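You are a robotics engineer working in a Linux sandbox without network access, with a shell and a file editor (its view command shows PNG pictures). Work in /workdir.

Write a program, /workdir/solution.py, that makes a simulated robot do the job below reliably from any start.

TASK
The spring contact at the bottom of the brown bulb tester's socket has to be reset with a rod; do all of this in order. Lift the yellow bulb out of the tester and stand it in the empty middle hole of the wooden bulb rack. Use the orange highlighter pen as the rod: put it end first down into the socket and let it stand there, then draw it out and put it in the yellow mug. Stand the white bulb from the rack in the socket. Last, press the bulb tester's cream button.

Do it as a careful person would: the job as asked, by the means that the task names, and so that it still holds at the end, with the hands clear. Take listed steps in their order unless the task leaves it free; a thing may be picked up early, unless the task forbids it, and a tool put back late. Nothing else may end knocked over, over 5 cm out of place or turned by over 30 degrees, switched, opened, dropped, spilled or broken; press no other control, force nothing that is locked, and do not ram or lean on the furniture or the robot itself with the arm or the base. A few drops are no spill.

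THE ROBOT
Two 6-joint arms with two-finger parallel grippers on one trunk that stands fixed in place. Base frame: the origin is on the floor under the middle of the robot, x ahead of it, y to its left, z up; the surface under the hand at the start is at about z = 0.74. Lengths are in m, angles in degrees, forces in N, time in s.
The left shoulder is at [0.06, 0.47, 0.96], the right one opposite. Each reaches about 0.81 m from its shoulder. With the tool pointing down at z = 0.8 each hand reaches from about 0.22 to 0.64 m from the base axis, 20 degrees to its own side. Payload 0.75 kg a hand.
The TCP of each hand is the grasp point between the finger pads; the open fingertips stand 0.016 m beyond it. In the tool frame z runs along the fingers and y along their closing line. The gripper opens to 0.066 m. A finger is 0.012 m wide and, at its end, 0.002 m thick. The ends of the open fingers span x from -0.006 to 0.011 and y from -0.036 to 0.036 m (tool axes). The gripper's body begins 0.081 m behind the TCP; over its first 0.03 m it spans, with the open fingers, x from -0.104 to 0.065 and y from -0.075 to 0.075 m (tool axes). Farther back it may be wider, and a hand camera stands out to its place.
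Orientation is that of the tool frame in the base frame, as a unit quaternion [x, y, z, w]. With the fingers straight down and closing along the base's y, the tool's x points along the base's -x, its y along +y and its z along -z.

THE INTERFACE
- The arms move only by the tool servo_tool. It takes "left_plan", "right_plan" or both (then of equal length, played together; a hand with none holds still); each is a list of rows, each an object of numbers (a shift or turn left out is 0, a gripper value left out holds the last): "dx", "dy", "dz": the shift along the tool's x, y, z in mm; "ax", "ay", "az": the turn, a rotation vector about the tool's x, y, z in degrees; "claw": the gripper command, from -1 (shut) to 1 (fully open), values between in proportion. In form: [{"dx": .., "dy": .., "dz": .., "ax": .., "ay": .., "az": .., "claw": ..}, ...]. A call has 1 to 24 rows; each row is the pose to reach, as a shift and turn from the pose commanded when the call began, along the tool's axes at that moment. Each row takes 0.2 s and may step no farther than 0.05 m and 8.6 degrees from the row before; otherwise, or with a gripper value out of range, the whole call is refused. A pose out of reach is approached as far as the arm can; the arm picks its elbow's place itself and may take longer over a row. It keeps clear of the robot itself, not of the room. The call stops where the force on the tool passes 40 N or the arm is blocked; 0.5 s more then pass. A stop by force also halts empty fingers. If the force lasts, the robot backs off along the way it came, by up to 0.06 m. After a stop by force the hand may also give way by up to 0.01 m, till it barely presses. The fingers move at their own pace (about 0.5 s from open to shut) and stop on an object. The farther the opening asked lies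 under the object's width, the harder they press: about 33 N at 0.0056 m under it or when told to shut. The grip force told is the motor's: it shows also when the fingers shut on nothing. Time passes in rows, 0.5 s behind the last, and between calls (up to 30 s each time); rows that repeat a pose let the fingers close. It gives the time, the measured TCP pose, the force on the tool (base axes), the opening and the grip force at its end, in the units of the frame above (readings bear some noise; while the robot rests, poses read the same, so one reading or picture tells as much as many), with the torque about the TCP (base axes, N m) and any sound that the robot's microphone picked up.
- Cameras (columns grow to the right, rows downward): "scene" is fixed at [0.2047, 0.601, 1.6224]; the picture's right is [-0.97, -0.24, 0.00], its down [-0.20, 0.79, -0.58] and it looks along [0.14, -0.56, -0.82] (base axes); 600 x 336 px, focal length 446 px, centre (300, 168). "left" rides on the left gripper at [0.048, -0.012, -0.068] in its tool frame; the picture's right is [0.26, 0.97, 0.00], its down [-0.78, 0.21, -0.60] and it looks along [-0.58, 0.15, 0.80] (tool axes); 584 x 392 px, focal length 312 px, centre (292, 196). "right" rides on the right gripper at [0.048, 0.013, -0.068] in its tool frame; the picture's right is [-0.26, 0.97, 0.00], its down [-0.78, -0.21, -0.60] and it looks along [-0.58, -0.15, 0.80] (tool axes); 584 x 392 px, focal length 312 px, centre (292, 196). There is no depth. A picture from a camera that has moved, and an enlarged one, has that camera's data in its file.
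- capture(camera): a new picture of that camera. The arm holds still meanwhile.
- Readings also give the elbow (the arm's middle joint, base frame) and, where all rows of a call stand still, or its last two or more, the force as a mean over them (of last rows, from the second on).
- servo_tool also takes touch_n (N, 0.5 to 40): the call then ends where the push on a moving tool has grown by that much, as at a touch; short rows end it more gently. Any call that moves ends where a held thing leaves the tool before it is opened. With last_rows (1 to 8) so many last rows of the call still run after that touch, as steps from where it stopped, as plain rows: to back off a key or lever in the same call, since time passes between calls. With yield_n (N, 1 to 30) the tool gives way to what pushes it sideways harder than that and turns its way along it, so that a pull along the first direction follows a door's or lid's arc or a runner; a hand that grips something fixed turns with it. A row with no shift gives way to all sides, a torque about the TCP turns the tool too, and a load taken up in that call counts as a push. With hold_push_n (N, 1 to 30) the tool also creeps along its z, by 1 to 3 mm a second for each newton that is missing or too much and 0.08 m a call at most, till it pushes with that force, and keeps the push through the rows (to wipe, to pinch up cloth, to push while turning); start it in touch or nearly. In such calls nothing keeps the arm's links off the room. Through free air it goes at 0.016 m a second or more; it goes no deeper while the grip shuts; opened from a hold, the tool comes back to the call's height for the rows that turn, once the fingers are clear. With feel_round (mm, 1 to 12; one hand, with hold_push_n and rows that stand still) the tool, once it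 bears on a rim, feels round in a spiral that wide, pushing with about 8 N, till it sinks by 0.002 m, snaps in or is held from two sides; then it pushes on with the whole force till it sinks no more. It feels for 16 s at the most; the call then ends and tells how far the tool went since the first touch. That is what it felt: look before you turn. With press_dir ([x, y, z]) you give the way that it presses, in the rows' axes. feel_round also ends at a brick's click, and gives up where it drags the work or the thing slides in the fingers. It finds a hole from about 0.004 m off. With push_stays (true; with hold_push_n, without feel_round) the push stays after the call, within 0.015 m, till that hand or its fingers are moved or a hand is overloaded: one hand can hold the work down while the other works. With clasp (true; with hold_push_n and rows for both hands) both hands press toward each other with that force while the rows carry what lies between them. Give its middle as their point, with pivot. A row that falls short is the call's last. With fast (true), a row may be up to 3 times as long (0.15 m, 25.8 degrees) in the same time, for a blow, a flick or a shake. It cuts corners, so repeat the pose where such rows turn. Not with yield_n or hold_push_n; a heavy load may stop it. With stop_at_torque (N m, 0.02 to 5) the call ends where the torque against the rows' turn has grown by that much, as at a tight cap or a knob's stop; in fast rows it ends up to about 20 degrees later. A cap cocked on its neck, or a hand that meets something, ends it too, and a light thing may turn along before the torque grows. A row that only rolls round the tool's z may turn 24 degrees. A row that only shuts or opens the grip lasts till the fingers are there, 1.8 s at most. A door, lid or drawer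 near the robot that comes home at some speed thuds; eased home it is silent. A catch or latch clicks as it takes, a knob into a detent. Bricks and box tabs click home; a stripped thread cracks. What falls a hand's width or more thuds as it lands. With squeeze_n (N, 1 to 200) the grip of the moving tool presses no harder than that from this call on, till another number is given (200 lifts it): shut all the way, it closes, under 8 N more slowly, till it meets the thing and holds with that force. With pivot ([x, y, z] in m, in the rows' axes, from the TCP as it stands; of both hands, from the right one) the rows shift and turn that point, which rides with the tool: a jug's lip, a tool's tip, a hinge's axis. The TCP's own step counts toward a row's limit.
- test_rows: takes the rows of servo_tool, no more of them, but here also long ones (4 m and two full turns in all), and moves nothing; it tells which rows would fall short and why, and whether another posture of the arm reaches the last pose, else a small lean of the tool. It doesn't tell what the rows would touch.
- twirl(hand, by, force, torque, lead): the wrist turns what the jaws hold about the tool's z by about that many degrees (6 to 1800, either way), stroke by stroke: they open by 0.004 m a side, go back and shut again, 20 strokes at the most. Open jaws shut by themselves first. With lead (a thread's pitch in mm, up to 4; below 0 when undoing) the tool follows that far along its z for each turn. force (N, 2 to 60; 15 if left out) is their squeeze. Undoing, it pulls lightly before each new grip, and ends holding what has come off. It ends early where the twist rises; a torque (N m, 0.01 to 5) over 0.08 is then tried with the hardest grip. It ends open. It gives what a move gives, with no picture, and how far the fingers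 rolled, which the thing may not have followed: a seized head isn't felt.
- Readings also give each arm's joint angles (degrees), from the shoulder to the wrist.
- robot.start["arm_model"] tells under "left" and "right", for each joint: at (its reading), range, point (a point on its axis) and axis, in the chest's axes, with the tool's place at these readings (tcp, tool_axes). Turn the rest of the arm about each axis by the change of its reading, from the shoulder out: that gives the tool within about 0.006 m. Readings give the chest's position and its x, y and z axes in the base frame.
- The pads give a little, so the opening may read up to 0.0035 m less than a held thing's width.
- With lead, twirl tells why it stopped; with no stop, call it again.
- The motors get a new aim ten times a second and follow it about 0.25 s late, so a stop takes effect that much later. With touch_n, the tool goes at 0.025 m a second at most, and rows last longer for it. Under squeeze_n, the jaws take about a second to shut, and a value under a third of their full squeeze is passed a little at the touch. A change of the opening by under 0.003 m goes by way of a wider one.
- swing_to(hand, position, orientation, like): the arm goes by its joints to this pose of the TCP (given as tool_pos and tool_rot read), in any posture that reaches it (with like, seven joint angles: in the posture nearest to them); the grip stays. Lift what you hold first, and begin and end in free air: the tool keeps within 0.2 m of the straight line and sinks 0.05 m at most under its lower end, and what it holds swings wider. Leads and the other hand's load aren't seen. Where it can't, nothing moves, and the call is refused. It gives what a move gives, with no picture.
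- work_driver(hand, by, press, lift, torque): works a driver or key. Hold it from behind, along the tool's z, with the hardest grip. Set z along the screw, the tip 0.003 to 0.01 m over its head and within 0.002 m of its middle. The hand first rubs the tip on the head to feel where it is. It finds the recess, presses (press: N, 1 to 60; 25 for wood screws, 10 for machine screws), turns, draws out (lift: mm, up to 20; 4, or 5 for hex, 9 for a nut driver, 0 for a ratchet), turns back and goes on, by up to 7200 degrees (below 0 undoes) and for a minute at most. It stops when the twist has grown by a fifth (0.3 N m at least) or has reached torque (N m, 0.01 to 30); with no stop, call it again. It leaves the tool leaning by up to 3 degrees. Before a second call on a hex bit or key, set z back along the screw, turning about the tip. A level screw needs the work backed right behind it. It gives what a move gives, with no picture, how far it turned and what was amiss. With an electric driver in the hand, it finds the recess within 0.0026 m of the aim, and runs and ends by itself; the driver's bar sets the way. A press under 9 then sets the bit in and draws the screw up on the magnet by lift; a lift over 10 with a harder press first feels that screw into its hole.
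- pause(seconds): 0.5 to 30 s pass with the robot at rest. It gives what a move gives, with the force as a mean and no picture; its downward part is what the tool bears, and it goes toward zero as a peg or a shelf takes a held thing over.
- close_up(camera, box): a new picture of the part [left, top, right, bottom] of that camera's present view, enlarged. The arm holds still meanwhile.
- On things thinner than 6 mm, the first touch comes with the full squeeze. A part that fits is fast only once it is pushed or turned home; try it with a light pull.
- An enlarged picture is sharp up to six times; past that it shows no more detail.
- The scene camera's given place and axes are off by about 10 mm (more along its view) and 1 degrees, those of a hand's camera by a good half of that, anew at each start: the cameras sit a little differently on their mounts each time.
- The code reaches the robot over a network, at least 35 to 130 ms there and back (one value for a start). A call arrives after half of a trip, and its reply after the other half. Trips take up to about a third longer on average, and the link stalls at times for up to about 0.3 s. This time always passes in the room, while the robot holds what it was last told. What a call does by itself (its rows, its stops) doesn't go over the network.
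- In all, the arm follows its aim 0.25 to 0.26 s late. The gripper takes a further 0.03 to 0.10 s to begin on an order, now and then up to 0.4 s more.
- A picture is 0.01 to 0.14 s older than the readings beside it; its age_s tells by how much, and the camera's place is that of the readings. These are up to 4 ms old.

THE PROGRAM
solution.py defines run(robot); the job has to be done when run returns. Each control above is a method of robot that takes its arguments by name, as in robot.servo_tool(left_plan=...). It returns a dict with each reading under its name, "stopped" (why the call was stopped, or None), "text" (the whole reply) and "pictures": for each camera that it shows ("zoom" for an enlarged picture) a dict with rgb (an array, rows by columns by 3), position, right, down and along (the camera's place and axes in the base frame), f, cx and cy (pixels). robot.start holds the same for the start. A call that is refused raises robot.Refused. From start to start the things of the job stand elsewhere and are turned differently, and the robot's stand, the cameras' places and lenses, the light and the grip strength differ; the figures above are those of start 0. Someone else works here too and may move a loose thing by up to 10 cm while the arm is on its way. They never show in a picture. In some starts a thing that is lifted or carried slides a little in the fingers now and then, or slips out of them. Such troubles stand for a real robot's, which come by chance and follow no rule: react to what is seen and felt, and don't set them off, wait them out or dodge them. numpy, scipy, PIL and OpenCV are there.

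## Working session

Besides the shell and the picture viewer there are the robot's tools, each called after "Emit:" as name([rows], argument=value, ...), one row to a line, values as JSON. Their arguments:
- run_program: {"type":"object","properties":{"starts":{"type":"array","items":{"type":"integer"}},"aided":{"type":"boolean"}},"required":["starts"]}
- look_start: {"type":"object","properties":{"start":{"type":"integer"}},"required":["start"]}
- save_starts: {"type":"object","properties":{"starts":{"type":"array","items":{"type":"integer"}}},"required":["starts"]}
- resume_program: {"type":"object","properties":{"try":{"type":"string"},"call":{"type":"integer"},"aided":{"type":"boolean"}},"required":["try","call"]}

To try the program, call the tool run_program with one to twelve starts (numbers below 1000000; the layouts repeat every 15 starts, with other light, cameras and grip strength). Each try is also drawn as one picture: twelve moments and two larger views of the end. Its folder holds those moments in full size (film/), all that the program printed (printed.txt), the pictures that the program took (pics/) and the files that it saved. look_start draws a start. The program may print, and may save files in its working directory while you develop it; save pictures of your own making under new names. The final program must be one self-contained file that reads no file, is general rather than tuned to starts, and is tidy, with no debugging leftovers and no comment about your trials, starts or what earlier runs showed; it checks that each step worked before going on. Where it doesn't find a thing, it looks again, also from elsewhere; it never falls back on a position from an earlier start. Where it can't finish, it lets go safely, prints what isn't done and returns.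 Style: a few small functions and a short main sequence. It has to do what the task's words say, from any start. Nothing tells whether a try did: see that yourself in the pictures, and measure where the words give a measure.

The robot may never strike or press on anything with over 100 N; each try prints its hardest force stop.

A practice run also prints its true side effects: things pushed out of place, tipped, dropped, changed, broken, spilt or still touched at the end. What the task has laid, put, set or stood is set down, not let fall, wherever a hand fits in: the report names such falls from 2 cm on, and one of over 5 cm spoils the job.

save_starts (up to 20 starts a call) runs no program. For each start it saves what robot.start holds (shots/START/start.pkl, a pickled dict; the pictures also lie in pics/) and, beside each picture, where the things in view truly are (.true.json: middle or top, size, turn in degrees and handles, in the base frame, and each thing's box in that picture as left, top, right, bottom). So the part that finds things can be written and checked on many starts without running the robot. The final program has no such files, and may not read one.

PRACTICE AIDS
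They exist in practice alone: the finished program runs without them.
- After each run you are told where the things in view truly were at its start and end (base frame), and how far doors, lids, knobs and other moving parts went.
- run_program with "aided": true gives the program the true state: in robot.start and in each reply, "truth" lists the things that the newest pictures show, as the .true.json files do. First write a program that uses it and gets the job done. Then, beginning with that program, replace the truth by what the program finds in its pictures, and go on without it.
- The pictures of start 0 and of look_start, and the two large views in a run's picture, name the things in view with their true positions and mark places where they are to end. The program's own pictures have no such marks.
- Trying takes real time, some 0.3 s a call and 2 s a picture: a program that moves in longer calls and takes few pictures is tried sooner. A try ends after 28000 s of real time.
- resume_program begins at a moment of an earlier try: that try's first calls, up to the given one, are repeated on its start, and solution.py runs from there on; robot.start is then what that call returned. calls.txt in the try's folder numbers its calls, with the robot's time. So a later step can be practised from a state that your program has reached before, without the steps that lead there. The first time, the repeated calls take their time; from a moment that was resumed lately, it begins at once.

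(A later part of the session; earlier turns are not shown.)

```bash
cd /workdir && for s in 102 105 106 1; do echo "== $s"; grep -E " ST |STOPPED|slant|Error|Failed|JAM|TEXT" runs/018_start$s/log.txt | cut -d' ' -f2- | sed -E 's/^ST . //; s/STOPPED.*left the tool.*/LOST/; s/\.[0-9]$//' | tr '\n' ';'; echo; done
```

```text
== 102
43 21 5 19 1 57.0 18;46 21 6 21 1 57.0 17;TEXT left hand out of reach, approached as far as the arm can: row 4 (row 4: the arm would meet the other arm; short by 0.024 m and 0.0 degrees);TEXT left hand out of reach, approached as far as the arm can: row 1 (row 1: the arm would meet the other arm; short by 0.033 m and 2.0 degrees);TEXT left hand out of reach, approached as far as the arm can: row 1 (row 1: the arm would meet the other arm; short by 0.018 m and 0.0 degrees);50 20 5 20 1 57.0 17;TEXT left hand out of reach, approached as far as the arm can: row 1 (row 1: the arm would meet the other arm; short by 0.017 m and 0.0 degrees);52 20 5 20 1 56.6 18;TEXT left hand out of reach, approached as far as the arm can: row 1 (row 1: the arm would meet the other arm; short by 0.015 m and 2.0 degrees);54 20 5 20 1 56.6 17;TEXT left hand out of reach, approached as far as the arm can: row 1 (row 1: the arm would meet the other arm; short by 0.018 m and 0.0 degrees);56 20 5 20 1 56.6 17;TEXT left hand out of reach, approached as far as the arm can: row 1 (row 1: the arm would meet the other arm; short by 0.019 m and 0.0 degrees);58 20 5 20 1 56.6 17;TEXT left hand out of reach, approached as far as the arm can: row 1 (row 1: the arm would meet the other arm; short by 0.016 m and 0.0 degrees);60 20 5 20 1 56.6 18;TEXT left hand out of reach, approached as far as the arm can: row 1 (row 1: the arm would meet the other arm; short by 0.018 m and 1.0 degrees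);62 20 4 19 1 56.6 17;TEXT left hand out of reach, approached as far as the arm can: row 1 (row 1: the arm would meet the other arm; short by 0.017 m and 1.0 degrees);64 20 5 19 1 56.6 17;TEXT right hand out of reach, approached as far as the arm can: row 1 (row 1: the arm would meet the other arm; short by 0.034 m and 2.0 degrees);TEXT right hand out of reach, approached as far as the arm can: row 1 (row 1: the arm would meet the other arm; short by 0.043 m and 2.0 degrees);JAM;slant -0.1653;242 3 3 12 0 14.8 19;246 1 4 12 0 14.8 19;252 2 4 13 0 14.8 19;256 2 4 13 1 14.8 18;259 2 4 13 0 14.8 18;263 3 4 12 0 14.8 19;267 2 5 13 0 14.8 19;slant -0.1096;329 7 4 11 21 14.8 19;332 7 5 11 21 14.8 19;338 7 4 12 20 14.8 19;342 7 4 12 20 14.8 19;345 7 5 12 20 14.8 18;349 7 4 12 21 14.8 19;352 8 4 12 20 14.8 19;slant -0.0972;413 5 3 12 21 14.8 19;416 5 5 12 21 14.8 19;423 5 4 12 20 14.8 18;426 5 4 11 21 14.8 19;430 6 5 11 21 14.8 19;434 5 4 11 21 14.8 19;437 6 4 11 20 14.8 19;
== 105
41 20 2 17 1 57.1 18;45 20 1 16 3 56.2 15;51 22 0 10 6 54.8 16;54 23 0 11 6 54.8 17;58 23 0 11 6 54.8 16;62 22 0 11 6 54.8 16;65 22 0 11 6 54.8 17;68 22 0 11 6 54.8 17;72 23 0 11 6 54.8 16;75 22 1 11 6 54.8 16;170 19 2 18 1 57.1 17;174 19 4 16 3 56.2 15;180 18 4 16 3 56.2 15;183 18 4 17 3 56.2 15;186 19 3 16 3 56.2 15;190 18 5 14 5 55.6 17;194 18 5 14 5 55.6 16;197 19 4 14 5 55.6 17;201 18 4 14 5 55.6 16;204 18 5 15 5 55.6 17;STOPPED stopped in row 5 (right hand): the force on the tool passed its limit at 40 N (the readings are from after the stop); the commanded pose is now the measured one;slant -0.2025;306 2 0 22 74 14.4 17;309 2 0 22 73 14.3 17;316 1 0 21 73 14.3 17;319 1 1 22 74 14.3 16;323 2 0 21 73 14.3 17;327 1 1 21 73 14.3 16;330 2 1 21 73 14.3 16;slant 0.0442;395 9 3 11 89 14.8 19;398 8 2 10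 90 14.8 19;404 8 2 10 89 14.8 19;407 8 2 10 90 14.8 19;411 8 2 10 89 14.8 19;415 9 3 10 90 14.8 19;418 8 2 10 89 14.8 18;slant 0.0345;482 6 2 11 107 14.8 19;486 6 2 11 107 14.8 20;492 6 2 11 106 14.8 20;495 6 2 11 107 14.8 20;498 6 2 11 107 14.8 20;502 6 3 11 107 14.8 20;506 7 2 10 107 14.8 20;
== 106
43 19 -8 18 3 56.4 18;46 18 -7 22 15 56.8 19;52 19 -7 21 15 56.8 19;56 18 -8 21 15 56.8 19;59 18 -7 21 16 56.8 19;63 18 -8 21 15 56.8 18;67 19 -9 19 16 56.1 17;70 19 -8 19 15 56.1 17;74 19 -9 19 15 56.1 16;77 18 -8 19 15 56.1 17;180 18 -7 19 0 57.5 18;184 18 -6 20 0 57.5 18;190 18 -7 19 0 57.5 17;194 19 -7 18 0 57.5 18;197 19 -7 18 1 57.5 18;201 19 -7 18 0 57.5 17;204 18 -7 18 1 57.5 18;208 18 -7 18 0 57.5 17;212 18 -7 19 1 57.5 17;215 18 -8 19 1 57.5 18;STOPPED stopped in row 5 (left hand): the force on the tool passed its limit at 40 N (the readings are from after the stop); the commanded pose is now the measured one;slant -0.0672;358 38 -65 51 179 41.1 0;361 120 -44 242 179 41.1 0;   raise Failed(f"the {self.side} hand does not reach that far");the left hand does not reach that far;
== 1
43 18 -8 19 0 57.4 18;46 18 -8 19 0 57.4 17;53 18 -9 18 0 57.4 17;56 18 -8 18 0 57.4 18;59 18 -8 18 1 57.4 18;63 18 -9 18 0 57.4 17;67 18 -9 18 0 57.4 17;70 18 -8 18 0 57.4 17;74 18 -8 18 1 57.4 18;78 18 -8 18 0 57.4 18;178 17 -8 19 0 57.3 18;181 17 -8 18 0 57.3 18;187 17 -9 18 1 57.3 18;191 18 -9 18 1 57.3 18;194 17 -9 18 0 57.3 17;198 16 -8 18 0 57.3 17;202 17 -8 18 0 57.3 17;205 17 -8 18 0 57.3 17;209 16 -8 17 2 56.3 15;212 16 -9 17 2 56.3 15;STOPPED stopped in row 5 (right hand): the force on the tool passed its limit at 40 N (the readings are from after the stop); the commanded pose is now the measured one;slant -0.0685;430 57 71 34 0 41.3 0;434 142 89 221 0 41.3 0;   raise Failed(f"the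 {self.side} hand does not reach that far");the left hand does not reach that far;
```

```bash
cd /workdir && ls && cat build.sh && wc -l src/*.py && cat src/a_arm.py
```

```text
__pycache__
build.sh
dev
lg
old
pics
runs
shots
solution.py
src
start0
truthlist.py
view
#!/bin/bash
# usage: build.sh [experiment.py]
cd /workdir
cat src/*.py dev/hook.py > dev/prog.py
cat dev/prog.py ${1:-dev/wrap.py} > solution.py
python3 -m py_compile solution.py
python3 dev/names.py
  219 src/a_arm.py
  147 src/b_view.py
  105 src/c_shape.py
  127 src/d_things.py
   16 src/e_poses.py
   57 src/f_plan.py
  297 src/g_job.py
  968 total
"""Reset the bulb tester's contact with the highlighter, change its bulb and press its button.

The left hand does the work. The right hand's camera watches each insertion from two sides, so
that the held thing is steered by its seen offset from the hole, not by the arm's readings.
"""
from contextlib import suppress
from copy import copy
from dataclasses import dataclass, field, replace
from functools import cached_property
from itertools import combinations, product
from operator import itemgetter

import cv2
import numpy as np
from scipy.spatial.transform import Rotation

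UP = np.array([0.0, 0.0, 1.0])
TABLE = 0.74
OPEN, TIP = 0.066, 0.016


class Failed(Exception):
    """A step cannot be done."""


# ---------------------------------------------------------------- geometry

def norm(v):
    return float(np.linalg.norm(v))


def unit(v):
    v = np.asarray(v, float)
    return v / np.maximum(np.linalg.norm(v, axis=-1, keepdims=True), 1e-12)


def flat(v):
    return np.asarray(v) * [1, 1, 0]


def turn(rotation_vector):
    return cv2.Rodrigues(np.asarray(rotation_vector, float))[0]


def turn_vector(matrix):
    return Rotation.from_matrix(matrix).as_rotvec()


def angle(a, b):
    return float(np.degrees(np.arccos(np.clip(unit(a) @ unit(b), -1, 1))))


def swing(a, b):
    """The smallest turn that takes direction a to direction b."""
    return turn(unit(np.cross(a, b + np.array([1e-9, 2e-9, 0]))) * np.radians(angle(a, b)))


def bearing(v):
    return float(np.degrees(np.arctan2(v[1], v[0])))


def heading(azimuth, dip=0.0):
    a, d = np.radians([azimuth, dip])
    return np.array([np.cos(a) * np.cos(d), np.sin(a) * np.cos(d), -np.sin(d)])


def tool(azimuth, lean, roll=0.0):
    """Tool axes whose fingers lean from straight down toward an azimuth."""
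    return Rotation.from_euler("ZYZ", [azimuth, 180 - lean, roll], degrees=True).as_matrix()


def robust_fit(residuals, start, scales, noise):
    """Minimise outlier-laden residuals; the unknowns have a standard normal prior."""
    x, eye = np.array(start, float), np.eye(len(start))
    for scale in scales:
        r = residuals(x)
        slope = np.array([(residuals(x + 1e-3 * e) - r) / 1e-3 for e in eye]).T
        step = np.zeros(len(x))
        for _ in range(6):
            weight = (noise * max(scale, 1) * (1 + ((r + slope @ step) / scale) ** 2)) ** -2.0
            step = -np.linalg.solve((slope.T * weight) @ slope + eye, slope.T @ (weight * r) + x)
        x += step
    return x


# ---------------------------------------------------------------- arms

class Arm:
    """One arm: its kinematics, its calibration and moves that allow for the joints' friction."""

    LIMITS = np.array([[-170, -90, 8, -170, 10, -170], [170, 78, 160, 170, 122, 170]])

    def __init__(self, robot, side, readings):
        self.robot, self.side, self.readings = robot, side, readings
        model = robot.start["arm_model"][side]
        points = np.array(model["point"][1::2] + [model["tcp"]]) + robot.start["chest position"]
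        self.shoulder, self.links = points[0], np.linalg.norm(np.diff(points, axis=0), axis=1)
        self.zero, self.clicked = np.zeros(6), False
        # How far the command must be off each joint to hold it, and how much farther to turn it.
        self.sag = np.radians([0, -1, 0.1, 0, -0.35, 0])
        self.friction = np.radians([0.14, 1.25, 0.3, 0.15, 0.15, 0.15])
        place, axes = self.aim = self.reading()
        picture = robot.start["pictures"][side]
        self.mount = (picture["position"] - place) @ axes, axes.T @ camera_axes(picture)

    def read(self, name):
        return np.array(self.readings[f"{self.side}_{name}"])

    def reading(self):
        return self.read("tool_pos"), Rotation.from_quat(self.read("tool_rot")).as_matrix()

    def forward(self, joints):
        upper, fore = (turn(joints[0] * UP) @ turn([0, pitch, 0]) for pitch in np.cumsum(joints[1:3]))
        axes = fore @ turn(joints[3] * UP) @ turn([0, joints[4], 0]) @ turn(joints[5] * UP)
        return self.shoulder + self.links @ [upper[:, 2], fore[:, 2], axes[:, 2]], axes

    def inverse(self, place, axes):
        """Joint angles for a pose, elbow up; the elbow is straight where it is out of reach."""
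        a, b, hand = self.links
        wrist = place - hand * axes[:, 2] - self.shoulder
        yaw = np.arctan2(wrist[1], wrist[0])
        bend = np.arccos(np.clip((wrist @ wrist - a * a - b * b) / (2 * a * b), -1, 1))
        pitch = np.radians(angle(wrist, UP)) - np.arctan2(b * np.sin(bend), a + b * np.cos(bend))
        m = (turn(yaw * UP) @ turn([0, pitch + bend, 0])).T @ axes
        return np.r_[yaw, pitch, bend, np.arctan2([m[1, 2], norm(m[:2, 2]), m[2, 1]], [m[0, 2], m[2, 2], -m[2, 0]])]

    def room(self, joints):
        """How many degrees these joint angles are from their limits."""
        return ((np.degrees(joints - self.zero) - self.LIMITS) * [[1], [-1]]).min()

    def joints(self):
        return self.inverse(*self.reading()) + self.zero

    def pose(self):
        return self.forward(self.joints())

    def send(self, poses, claw=None, **options):
        """Command these poses, one to a row. False if the call was stopped or fell short."""
        for first in range(0, len(poses), 24):
            place, axes = self.aim
            rows = []
            for p, a in poses[first:first + 24]:
                row = np.r_[1000 * (p - place) @ axes, np.degrees(turn_vector(axes.T @ a))]
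                rows.append(dict(zip(("dx", "dy", "dz", "ax", "ay", "az"), row.tolist())))
                if claw is not None:
                    rows[-1]["claw"] = claw
            self.readings.update(self.robot.servo_tool(**{f"{self.side}_plan": rows}, **options))
            self.aim = p, a
            self.clicked |= "click" in self.readings["text"]
            if self.readings["stopped"] or "out of reach" in self.readings["text"]:
                self.aim = self.reading()
                return False
        return True

    def follow(self, path):
        """Go along joint angles, commanding ahead of the friction; then ease off, or the joints creep on."""
        if self.room(path[-1]) < 0:
            raise Failed(f"the {self.side} hand does not reach that far")
        ways = np.clip(np.diff(path, axis=0) * len(path) / 0.001, -1, 1)
        poses = [self.aim]
        for joints, way in zip([*path[1:], *[path[-1]] * 3], [*ways, ways[-1], ways[-1], 0]):
            poses += between(poses[-1], self.forward(joints + self.sag + way * self.friction - self.zero), 0.045, 8)
        done = self.send(poses[1:])
        if done:
            short = np.clip(path[-1] - self.joints(), -0.008, 0.008)
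            self.sag += 0.25 * short * np.abs(ways[-1])
            self.friction += 0.02 * short * ways[-1]
            followed(self, path, ways[-1])
        return done

    def move(self, place, axes, step=0.008, straight=True):
        """Go to a pose. Friction can pass for a force and stop the arm, so it goes on while it gains ground."""
        for _ in range(4):
            first, last, distance = self.joints(), self.inverse(place, axes), norm(place - self.pose()[0])
            if straight:
                path = [first] + [self.inverse(*pose) for pose in between(self.pose(), (place, axes), step, 4)]
            else:
                path = np.linspace(first, last, int(max(distance, norm(last - first) / 4) / step) + 2)
            if self.follow(path) or norm(place - self.pose()[0]) > distance - 0.002:
                break

    def travel(self, place, axes):
        """Go to a pose by turning all joints evenly."""
        self.move(place, axes, 0.035, straight=False)

    def grip(self, width, **options):
        self.send([self.aim], claw=float(np.clip(2 * width / OPEN - 1, -1, 1)), **options)

    def holds(self, thing):
        return self.read("grasp_force") > 2 and abs(self.read("grip_width") + 0.001 - 2 * thing.radius) < 0.007

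    def wait(self, seconds):
        self.readings.update(self.robot.pause(seconds=seconds))

    def camera(self, joints):
        place, axes = self.forward(joints)
        return place + axes @ self.mount[0], axes @ self.mount[1]

    def look(self, at=None, span=0.16):
        """A picture from this hand; with a point, one enlarged to so many metres around it."""
        self.wait(0.5)
        eye, axes = self.camera(self.joints())
        if at is not None:
            whole = View(self.robot.start["pictures"][self.side], eye, axes)
            half = whole.size / 2 * np.clip(whole.f * span / norm(at - eye) / whole.size[1], 1 / 6, 0.9)
            middle = np.clip(whole.project(at), half, whole.size - half)
            box = [int(v) for v in np.r_[middle - half, middle + half]]
            return View(self.robot.close_up(camera=self.side, box=box)["pictures"]["zoom"], eye, axes)
        return View(self.robot.capture(camera=self.side)["pictures"][self.side], eye, axes)


def between(first, last, metres, degrees):
    """Poses from just after the first to the last, in steps no longer than given."""
    twist = turn_vector(last[1] @ first[1].T)
    count = int(max(norm(last[0] - first[0]) / metres, np.degrees(norm(twist)) / degrees)) + 1
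    return [(first[0] + part * (last[0] - first[0]), turn(part * twist) @ first[1])
            for part in np.arange(1, count + 1) / count]
```

```bash
cd /workdir && cat src/b_view.py src/c_shape.py
```

```text
# ---------------------------------------------------------------- pictures

def camera_axes(picture):
    return np.array([picture["right"], picture["down"], picture["along"]]).T


def sample(image, pixels):
    """The image's values at an array of pixel positions; zero outside of it."""
    grid = pixels.reshape(len(pixels), -1, 2).astype(np.float32)
    return cv2.remap(image, grid, None, cv2.INTER_LINEAR).reshape(*pixels.shape[:-1], -1)


class View:
    """A picture with the place and the axes of its camera."""

    WAYS = 16

    def __init__(self, picture, eye, axes):
        self.rgb, self.f, self.eye, self.axes = np.asarray(picture["rgb"]), picture["f"], eye, axes
        self.centre = np.array([picture["cx"], picture["cy"]]) - 0.5
        self.size = np.array(self.rgb.shape[1::-1])

    @cached_property
    def colours(self):
        """Hue, saturation and value, with the pale bench top taken as white."""
        smooth = cv2.GaussianBlur(self.rgb.astype(np.float32), (0, 0), 1.0)
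        white = np.median(smooth[smooth.min(2) >= np.percentile(smooth.min(2), 75)], axis=0)
        return cv2.cvtColor(smooth / white, cv2.COLOR_RGB2HSV)

    @cached_property
    def slopes(self):
        smooth = cv2.GaussianBlur(np.sqrt(self.rgb.astype(np.float32) * 400), (0, 0), 1.0)
        return [cv2.Sobel(smooth, cv2.CV_32F, *d, scale=1 / 8) for d in ((1, 0), (0, 1))]

    @cached_property
    def edges(self):
        """For each direction, how clear an edge across it lies at or next to each pixel."""
        ways = np.arange(self.WAYS, dtype=np.float32) * np.pi / self.WAYS
        maps = [cv2.dilate(clearness(*self.slopes, np.cos(way), np.sin(way)), None) for way in ways]
        return [np.pad(edges[1:-1, 1:-1], 1, constant_values=0.3) for edges in maps]

    def project(self, points):
        local = (points - self.eye) @ self.axes
        return self.centre + self.f * local[..., :2] / np.maximum(local[..., 2:], 1e-3)

    def local_rays(self, pixels):
        return np.insert((pixels - self.centre) / self.f, 2, 1.0, axis=-1)

    def meet(self, pixels, level, normal=UP):
        """Where the rays through these pixels meet a plane."""
        rays = self.local_rays(pixels) @ self.axes.T
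        return self.eye + rays * ((level - self.eye @ normal) / (rays @ normal))[..., None]

    def trace(self, points, tangents):
        """Pixels of outline points and the directions across the outline there."""
        pixels = self.project(points)
        return pixels, unit(self.project(points + 1e-4 * tangents) - pixels)[:, ::-1] * [1, -1]

    def votes(self, pixels, across, reach):
        """How well an outline lies on edges, for each shift of it by up to so many pixels."""
        ways = np.rint(np.arctan2(across[:, 1], across[:, 0]) * self.WAYS / np.pi).astype(int) % self.WAYS
        size = (2 * reach + 1,) * 2
        return sum(cv2.getRectSubPix(self.edges[w], size, p) for w, p in zip(ways, pixels.tolist())) / len(ways)

    def nearest_edges(self, pixels, across, reach):
        """For each outline point: how far across it the best edge lies, and its clearness."""
        steps = np.linspace(-reach, reach, int(8 * reach) + 1)
        slopes = [sample(slope, pixels[:, None] + steps[:, None] * across[:, None]) for slope in self.slopes]
        edge = cv2.GaussianBlur(clearness(*slopes, *across.T[:, :, None, None]), (9, 1), 2)
        peaks = edge[:, 1:-1] * (edge[:, 1:-1] >= np.maximum(edge[:, :-2], edge[:, 2:]))
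        best = np.argmax(peaks * np.exp(-(steps[1:-1] / reach) ** 2), axis=1)
        return steps[best + 1], peaks[np.arange(len(best)), best]


def clearness(dx, dy, u, v):
    """From 0 to 1: how clearly the colour changes in the direction (u, v), and in no other."""
    right, wrong = (np.sqrt(np.einsum("...c,...c", d, d) / 3) for d in (dx * u + dy * v, dy * u - dx * v))
    edge = np.maximum(right - 1.5 * wrong, 0)
    return edge / (edge + 2)


def feature_matches(views, masks):
    """The picture number and camera ray of each feature, and the pairs of features that look alike."""
    sift, matcher, features, looks = cv2.SIFT_create(1500, contrastThreshold=0.02), cv2.BFMatcher(), [], []
    for number, (view, mask) in enumerate(zip(views, masks)):
        keys, look = sift.detectAndCompute(cv2.cvtColor(view.rgb, cv2.COLOR_RGB2GRAY), mask)
        looks.append((len(features), np.sqrt(look / look.sum(1, keepdims=True))))
        features += [(number, ray) for ray in unit(view.local_rays(cv2.KeyPoint_convert(keys) - 0.25))]
    pairs = [(i + best.queryIdx, j + best.trainIdx) for (i, a), (j, b) in combinations(looks, 2)
             for best, second in matcher.knnMatch(a, b, k=2) if best.distance < 0.75 * second.distance]
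    return *map(np.array, zip(*features)), np.transpose(pairs)


FINGER_CORNERS = np.array([[0.008, -0.0335, 0.016], [0.008, 0.0335, 0.016]])


def finger_mask(views):
    """The fingers are what stays dark in all pictures of a hand's camera."""
    grey = np.max([view.rgb.mean(2) for view in views], axis=0).astype(np.uint8)
    dark = np.uint8(grey < 0.85 * cv2.threshold(grey, 0, 1, cv2.THRESH_OTSU)[0])
    return dark & cv2.dilate(cv2.erode(dark, np.ones((5, 5))), np.ones((9, 9)))


def finger_corners(arm, fingers):
    """The pixels of the two fingertips' corners in a mask of the open fingers."""
    view = View(arm.robot.start["pictures"][arm.side], *arm.mount)
    labels = cv2.connectedComponents(fingers)[1]
    corners = []
    for corner in FINGER_CORNERS:
        u, v = view.project(corner - [0, 0, 0.028]).astype(int)
        near = labels[v - 20:v + 20, u - 20:u + 20].ravel()
        pixels = np.argwhere(labels == 1 + np.bincount(near, minlength=2)[1:].argmax())[:, ::-1]
        corners.append(pixels[np.argmax(view.meet(pixels, corner[1], np.eye(3)[1]) @ [1, 0, 1])])
    return view.local_rays(np.array(corners))[:, :2]


def calibrate(arms, shots):
    """Find each arm's joint zeros and camera mount from (arm, joint angles, view) shots.

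    The rays to a feature must meet, at one distance for all pairs, and the fingertips lie where they are seen.
    """
    fingers = {arm: finger_mask([view for a, _, view in shots if a is arm]) for arm in arms}
    masks = [1 - cv2.dilate(fingers[arm], np.ones((9, 9))) for arm, _, _ in shots]
    picture, rays, pairs = feature_matches([view for _, _, view in shots], masks)
    order = np.argsort(pairs.ravel())
    shared = np.diff(pairs.ravel()[order]) == 0
    corners = np.vstack([finger_corners(arm, fingers[arm]) for arm in arms])
    given, leeway = [arm.mount for arm in arms], np.repeat([0.015, 0.04, 0.005, 0.008], 3)

    def residuals(x):
        for arm, (place, axes), change in zip(arms, given, x.reshape(2, -1) * leeway):
            arm.zero, arm.mount = change[:6], (place + change[6:9], turn(change[9:]) @ axes)
        eyes, axes = map(np.array, zip(*[arm.camera(joints + arm.zero) for arm, joints, _ in shots]))
        a, b = np.einsum("nij,nj->ni", axes[picture], rays)[pairs]
        normals = np.cross(np.subtract(*eyes[picture][pairs]), [b, a])
        off_line = (normals[0] * a).sum(1) / np.sqrt((normals ** 2).sum((0, 2)))
        nearness = ((normals * np.cross(a, b)).sum(2) / (normals ** 2).sum(2)).ravel()
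        tips = np.vstack([(FINGER_CORNERS - arm.mount[0]) @ arm.mount[1] for arm in arms])
        off_tips = (tips[:, :2] / tips[:, 2:] - corners).ravel()
        return shots[0][2].f * np.r_[off_line, 0.08 * np.diff(nearness[order])[shared], off_tips / 3]

    noise = np.repeat([3, 0.25], [pairs.shape[1] + shared.sum(), corners.size])
    left_over = residuals(robust_fit(residuals, np.zeros(24), (20, 10, 6, 4, 3, 2, 1.5, 1, 1), noise))
    note('calibration', pairs.shape[1], (np.abs(left_over) < 1).sum(), np.abs(left_over[-8:] * 3).max(), *[np.degrees(a.zero).round(1) for a in arms], *[mm(a.mount[0] - g[0]) for a, g in zip(arms, given)])
    return np.mean(np.abs(left_over) < 1) > 0.15


# ---------------------------------------------------------------- round things

class Shape:
    """A turned solid, in mm: its side as (height, radius), its rims as (height, radius, arc).

    A rim's arc faces the eye; with a radius below zero it lies on the far side.
    """

    def __init__(self, side, rims=(), spacing=1.0):
        rows = []
        for a, b in zip(np.array(side), np.array(side[1:])):
            count = max(1, round(norm(b - a) / spacing))
            if rows and rows[-1][3] > unit(b - a)[1]:
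                rows += [np.r_[a / 1000, way] for way in unit(np.linspace(rows[-1][2:], unit(b - a), 10))]
            rows += [np.r_[(a + (b - a) * (k + 0.5) / count) / 1000, unit(b - a)] for k in range(count)]
        self.side = np.array(rows)
        self.rims = [(h / 1000, r / 1000, np.linspace(-arc / 2, arc / 2, int(arc * abs(r) / spacing))[:, None])
                     for h, r, arc in np.reshape(rims, (-1, 3)) * [1, 1, np.pi / 180]]

    def above(self, height):
        part = copy(self)
        part.side, part.rims = self.side[self.side[:, 0] > height], [r for r in self.rims if r[0] > height]
        return part

    def flipped(self):
        other = copy(self)
        other.side, other.rims = self.side * [-1, 1, 1, -1], [(-h, *rest) for h, *rest in self.rims]
        return other

    def outline(self, origin, axis, eye):
        """Points and tangents of the edges that an eye sees of it."""
        eye_height = (eye - origin) @ axis
        out = eye - origin - eye_height * axis
        toward, beside = unit(out), np.cross(axis, unit(out))
        height, radius, rise, widen = self.side.T
        cosine = (rise * radius - widen * (height - eye_height)) / (rise * norm(out) + 1e-9)
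        seen = np.tile(np.abs(cosine) < 1, 2)
        around = np.arccos(np.clip(cosine, -1, 1))
        around = np.r_[around, -around][seen, None]
        height, radius, rise, widen = np.tile(self.side, (2, 1))[seen].T[:, :, None]
        spoke = np.cos(around) * toward + np.sin(around) * beside
        edge = origin + height * axis + radius * spoke
        apart = np.linalg.norm(np.cross(np.diff(edge, axis=0, prepend=0), unit(edge - eye)), axis=1) > 0.0003
        points, tangents = [edge[apart]], [unit(np.cross(rise * spoke - widen * axis, edge - eye))[apart]]
        for height, radius, around in self.rims:
            spoke = np.cos(around) * toward + np.sin(around) * beside
            points.append(origin + height * axis + radius * spoke)
            tangents.append(np.cross(axis, spoke))
        return np.vstack(points), np.vstack(tangents)


def spread(reach, step):
    return np.arange(-round(reach / step), round(reach / step) + 1) * step


def search(view, shape, origin, axis, reach, lean):
    """Shift a shape, and lean it across the view, to where its outline fits best."""
    sight, distance = unit(origin - view.eye), norm(origin - view.eye)
    span, found = int(reach * view.f / distance) + 1, []
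    for depth in spread(reach, 100 * distance ** 2 / view.f):
        for leaning in spread(lean, 3):
            pose = origin + depth * sight, turn(sight * np.radians(leaning)) @ axis
            pixels, across = view.trace(*shape.outline(*pose, view.eye))
            _, score, _, shift = cv2.minMaxLoc(view.votes(pixels[::2], across[::2], span))
            found.append((score - 0.001 * abs(leaning), np.array(shift) - span, *pose))
    _, shift, origin, axis = max(found, key=lambda f: f[0])
    return view.meet(view.project(origin) + shift, origin @ sight, sight), axis


def refine(views, shape, origin, axis, lean):
    """Fit a shape to the edges near its outline. Gives its origin, its axis and how well it fits."""
    sideways = np.linalg.svd(axis[None])[2][1:] * np.radians(lean)

    def moved(x, points):
        return (points - origin) @ turn(x[3:] @ sideways).T + origin + 0.005 * x[:3]

    x = np.zeros(5)
    for reach in (6, 4, 3, 2.5):
        now = moved(x, origin), turn(x[3:] @ sideways) @ axis
        parts, in_view = [], 0
        for view in views:
            points, tangents = shape.outline(*now, view.eye)
            pixels, across = view.trace(points, tangents)
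            in_view += np.all((pixels > 0) & (pixels < view.size), axis=1).sum()
            offset, clear = view.nearest_edges(pixels, across, reach)
            unmoved = (points - now[0]) @ turn(x[3:] @ sideways) + origin
            parts.append((view, unmoved, across, (pixels * across).sum(1) + offset, clear))

        def residuals(y):
            return np.concatenate([(v.project(moved(y, p)) * n).sum(1) - goal for v, p, n, goal, _ in parts])

        clear = np.concatenate([part[-1] for part in parts])
        x = robust_fit(residuals, x, [reach / 2], 1.5 / (clear + 1e-3))
    fit = clear @ np.exp(-(residuals(x) / 1.5) ** 2) / max(in_view, 0.6 * len(clear))
    return moved(x, origin), turn(x[3:] @ sideways) @ axis, float(fit)


def locate(views, shape, origin, axis=UP, reach=0.015, lean=0.0):
    """Find a shape within so many metres and degrees of a pose: in each view, then in all."""
    found = [search(view, shape, origin, axis, reach, lean) for view in views]
    weights = [np.eye(3) - 0.99 * np.outer(*[unit(origin - view.eye)] * 2) for view in views]
    origin, axis = sum(np.array(pose) @ weight for pose, weight in zip(found, weights)) @ np.linalg.inv(sum(weights))
    return refine(views, shape, origin, unit(axis), lean / 3)
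```

```bash
cd /workdir && cat src/d_things.py src/e_poses.py src/f_plan.py
```

```text
# ---------------------------------------------------------------- the things

BULB = Shape([(-74, 12.7), (-52, 12.6), (-36.4, 14.9), (-14.5, 26.6), (0, 29.8), (15, 25.8), (26, 15), (30, 0)],
             [(h, 12.7, 120) for h in (-50.8, -53.3, -58.2, -63.2, -68.2, -75)])
PEN = Shape([(-61, 6.3), (-57.5, 8.45), (-19.3, 8.45), (-16.6, 8), (61, 8)],
            [(-61, 6.3, 360), (-19.3, 8.3, 160), (-16.6, 8, 160), (52.6, 8, 160), (61, 8, 360)])
SOCKET = Shape([(-26.8, 20.85), (-2, 20.85), (0, 17.6)],
               [(0, 17.6, 360), (-2, 20.85, 180), (-26.8, 20.85, 170), (-2.1, -14.6, 170)])
CUP = Shape([(-18, 18.8), (0, 18.8)], [(0, 18.8, 360), (0, 14.1, 360), (-18, 18.8, 170)])
MUG = Shape([(-70, 39), (0, 39)], [(0, 39, 360)], spacing=1.5)
BUTTON = Shape([(-4.4, 12), (0, 12)], [(0, 12, 360), (-4.4, 12, 170)], spacing=0.5)


@dataclass
class Patch:
    """A patch of colour that gives a thing away: its ranges of hue, saturation, value and size."""

    colour: tuple
    level: float
    length: tuple
    width: tuple
    reach: float            # how far from its middle the thing may be

    BENCH = np.mgrid[0.12:0.85:0.002, -0.45:0.55:0.002, 0:1].squeeze().T

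    def covers(self, view, points):
        return sample(cv2.inRange(view.colours, *np.transpose(self.colour)), view.project(points)) > 127

    def places(self, view):
        """The middle and the long direction of each such patch in a picture."""
        plan = self.covers(view, self.BENCH + self.level * UP).astype(np.uint8)
        plan = cv2.morphologyEx(cv2.morphologyEx(plan, cv2.MORPH_OPEN, None), cv2.MORPH_CLOSE, np.ones((7, 7)))
        for border in cv2.findContours(plan, cv2.RETR_EXTERNAL, cv2.CHAIN_APPROX_SIMPLE)[0]:
            points = self.BENCH[border[:, 0, 1], border[:, 0, 0], :2]
            middle, (a, b), azimuth = cv2.minAreaRect(points.astype(np.float32))
            if self.length[0] < max(a, b) < self.length[1] and self.width[0] < min(a, b) < self.width[1]:
                yield np.r_[middle, 0], heading(azimuth + 90 * (a < b))


AMBER = Patch(((36, 46), (0.6, 1), (0.3, 1.1)), TABLE + 0.125, (0.05, 0.2), (0.04, 0.09), 0.03)
BLUE = Patch(((210, 245), (0.35, 1), (0.1, 0.7)), TABLE + 0.08, (0.05, 0.2), (0.04, 0.09), 0.03)
ORANGE = Patch(((14, 27), (0.52, 1), (0.55, 2)), TABLE + 0.008, (0.09, 0.15), (0.007, 0.03), 0.02)
YELLOW = Patch(((43, 58), (0.45, 1), (0.35, 2)), TABLE + 0.07, (0.06, 0.18), (0.025, 0.13), 0.06)
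BROWN = Patch(((15, 28), (0.3, 0.56), (0.3, 0.85)), TABLE + 0.05, (0.1, 0.22), (0.09, 0.2), 0.08)
WOOD = Patch(((29, 40), (0.28, 0.62), (0.4, 1.3)), TABLE + 0.01, (0.19, 0.26), (0.04, 0.11), 0.025)


@dataclass(eq=False)
class Thing:
    """Something round, and where it was last seen. A hole's origin is the middle of its rim."""

    name: str
    shape: Shape
    patch: Patch
    height: float           # of the origin over the bench, where it is sought
    depth: float            # from the origin down to its foot or floor
    radius: float
    hold: float = 0.0       # from the origin up to where it is gripped
    away: tuple = (0.025, 0, -0.08)  # from where the hand comes to it, in tool axes
    sides: tuple = ()       # from where to watch a hole: degrees off the right arm's direction, dip, distance
    opposite: object = None  # the thing at the other end of the same patch
    home: object = None     # the hole that it stands in where it is sought
    hole: object = None     # the hole that it stands in
    origin: object = None
    axis: object = field(default_factory=UP.copy)

    def foot(self):
        return self.origin - self.depth * self.axis

    def lies(self):
        return bool(self.axis[2] < 0.5)

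    def stands_in(self, hole):
        offset = self.foot() - hole.foot()
        return norm(flat(offset)) < hole.radius and offset[2] < 0.006

    def hangs_over(self, hole):
        offset = self.foot() - hole.origin
        return norm(flat(offset)) < 0.03 and offset[2] > 0

    def seated(self, hole):
        """A copy of it that the hand has stood in a hole."""
        return replace(self, origin=hole.foot() + self.depth * UP, axis=UP, away=(0, 0, 0))

    def ends(self):
        """Copies of it for each end that could be taken as its top."""
        return [replace(self)] + [replace(self, shape=self.shape.flipped(), axis=-self.axis)] * self.lies()

    def opening(self):
        return min(OPEN, 2 * self.radius + 0.024)

    def handle(self, axes):
        """Where the TCP goes to grip it, with the fingertips no lower than what it lies on."""
        reach = np.max([-axes[2] @ (x, y * self.opening(), TIP) for x in (-0.004, 0.009) for y in (-0.5, 0.5)])
        short = max(0, reach - self.radius) / max(0.5, -axes[2, 2]) if self.lies() else 0
        return self.origin + self.hold * self.axis - axes @ [0.003, 0, short]

    def spot(self, views, reach, lean=0.0, hole=None):
        """Look for it near where it is believed to be; a hole may hide its lower part."""
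        shape = self.shape.above(hole.origin[2] - self.origin[2]) if hole else self.shape
        origin, axis, fit = locate(views, shape, self.origin, self.axis, reach, lean)
        spotted(self, views, origin, axis, fit, reach, lean)
        seen = fit > (0.19 if len(views) > 1 else 0.3)
        if seen:
            self.origin, self.axis = origin, axis
        return seen

    def find(self, arm, view):
        """Look for it anywhere in a view: by its patch first, then closely by its shape."""
        found, level, lying = [], TABLE + self.height, self.height < self.depth
        if self.opposite and not self.opposite.find(arm, view):
            return False
        for middle, along in self.patch.places(view):
            if self.opposite:
                middle += flat(middle - self.opposite.origin)
            near = arm.look(middle + level * UP, 0.2)
            for axis in (along, -along) if lying else [UP]:
                origin, axis, fit = locate([near], self.shape, middle + level * UP, axis, self.patch.reach, 6 * lying)
                found_one(self, view, near, middle + level * UP, origin, axis, fit)
                if abs(origin[2] - level) < 0.02:
                    found.append((fit, near.meet(near.project(origin), level), axis))
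        fit, origin, axis = max(found, key=itemgetter(0), default=(0, None, None))
        if fit > 0.35:
            self.origin, self.axis = origin, axis
        return fit > 0.35


# ---------------------------------------------------------------- choosing hand poses

# TCP position, then the tool's azimuth, lean and roll.
SURVEY = {
    "right": [(0.28, -0.05, 1.05, 30, 5, 0), (0.35, -0.05, 1.05, 30, 30, 50), (0.35, -0.08, 1.05, 30, 30, -50),
              (0.38, 0.05, 1.0, 25, 40, 0), (0.55, -0.17, 1.0, 80, 40, 0), (0.36, -0.24, 0.98, 65, 30, 0),
              (0.27, -0.05, 0.98, 10, 30, 0), (0.3, -0.28, 1.08, 50, 5, 0), (0.27, -0.2, 1.0, 85, -10, 0)],
    "left": [(0.45, 0.25, 1.1, -80, 5, 0), (0.4, 0.2, 1.08, -30, 30, 60), (0.4, 0.17, 1.08, -30, 30, -60),
             (0.55, 0.22, 1.0, -30, 30, 0), (0.4, 0.12, 0.98, -45, 25, 0), (0.3, 0.1, 0.98, -20, 10, 0),
             (0.3, 0.1, 1.1, 0, 0, 0), (0.25, 0.28, 1.1, -60, 0, 0)]}
LOOKOUTS = [(0.38, -0.08, 1.06, 42, 0), (0.33, -0.2, 1.1, 100, -5), (0.3, -0.05, 1.06, 100, 0),
            (0.25, -0.12, 1.08, 45, -12), (0.47, -0.2, 1.08, 80, 0), (0.33, -0.32, 1.08, 100, 0)]
PARK = {"left": (0.33, 0.36, 1.07, -20, 10), "right": (0.33, -0.38, 1.07, 20, 10)}
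REST = (0.3, 0.02, 1.0, -20, 0)
HIGH = 1.0

# Points on the open hand, from its cross-sections in mm.
HAND = np.array([(x, y * side, z) for z, back, front, inner, outer in [
    (-15, -13, 19, 30, 44), (-30, -18, 25, 30, 49), (-45, -22, 36, 30, 54), (-62, -22, 30, 30, 56),
    (-70, 36, 60, 0, 24), (-81, -104, 65, 0, 75), (-110, -104, 65, 0, 75), (-160, -40, 40, 0, 40),
    (-220, -40, 40, 0, 40)]
    for x in np.linspace(back, front, 9) for y in np.linspace(inner, outer, 4) for side in (-1, 1)]) / 1000


def pose_of(row):
    return np.array(row[:3]), tool(*row[3:])


def clearance(points, bulbs, mug):
    """How near points come to the bench, the robot's beam, the bulbs' globes or the mug with its handle."""
    x, y, z = (points - mug.origin).T
    return min(np.min(points[:, 2] - np.where(points[:, 0] < 0.17, 0.84, TABLE)),
               np.min(np.maximum(z, np.hypot(x, y) - mug.radius + np.clip(z, -0.03, 0))),
               *[np.linalg.norm(points - bulb.origin, axis=1).min() - bulb.radius for bulb in bulbs])


def awkwardness(arm, thing, axes, others):
    """Grows as the hand at a thing nears the arm's limits or other things."""
    place = thing.handle(axes)
    joints = [arm.inverse(place + shift, axes) for shift in (0, 0.05 * UP, axes @ thing.away)]
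    room = min(map(arm.room, joints))
    gap = min(clearance(place + (HAND + shift) @ axes.T, *others) for shift in (0, thing.away))
    if room <= 0 or gap <= 0:
        return np.inf
    slant = axes[2, 1] ** 2 * (12 if thing.lies() else 1)
    return 10 / room + 0.02 / gap + slant + 0.2 * joints[0][3] ** 2 + 0.7 / joints[0][2] ** 2


def best_axes(arm, thing, axes, along, others):
    """The handiest tool axes, with their awkwardness, that have a thing's axis as these have `along`."""
    axes = swing(along, thing.axis) @ axes
    choices = [turn(spin * thing.axis) @ axes for spin in np.radians(range(0, 360, 6))]
    return min(((awkwardness(arm, thing, a, others), a) for a in choices), key=itemgetter(0))


def above(arm, place, axes):
    """The pose at travelling height over a place, drawn in as far as the arm's reach asks."""
    place = flat(place) + HIGH * UP
    while arm.inverse(place, axes)[2] < np.radians(35):
        place = place + 0.005 * unit(flat(arm.shoulder - place))
    return place, axes


def watch_pose(arm, target, side, dip, distance):
    """A pose from which the hand's camera sees a target, as nearly from that side as the arm reaches."""
    poses = []
    for give in np.arange(0, 1, 0.05):
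        azimuth, slope = bearing(target - arm.shoulder) + side * (1 - give / 2), dip + give * (22 - dip)
        axes = tool(azimuth + 10, 62 - slope)
        poses.append((target - (distance + 0.3 * give) * heading(azimuth, slope) - axes @ arm.mount[0], axes))
    return max(poses, key=lambda pose: min(8, arm.room(arm.inverse(*pose))))
```

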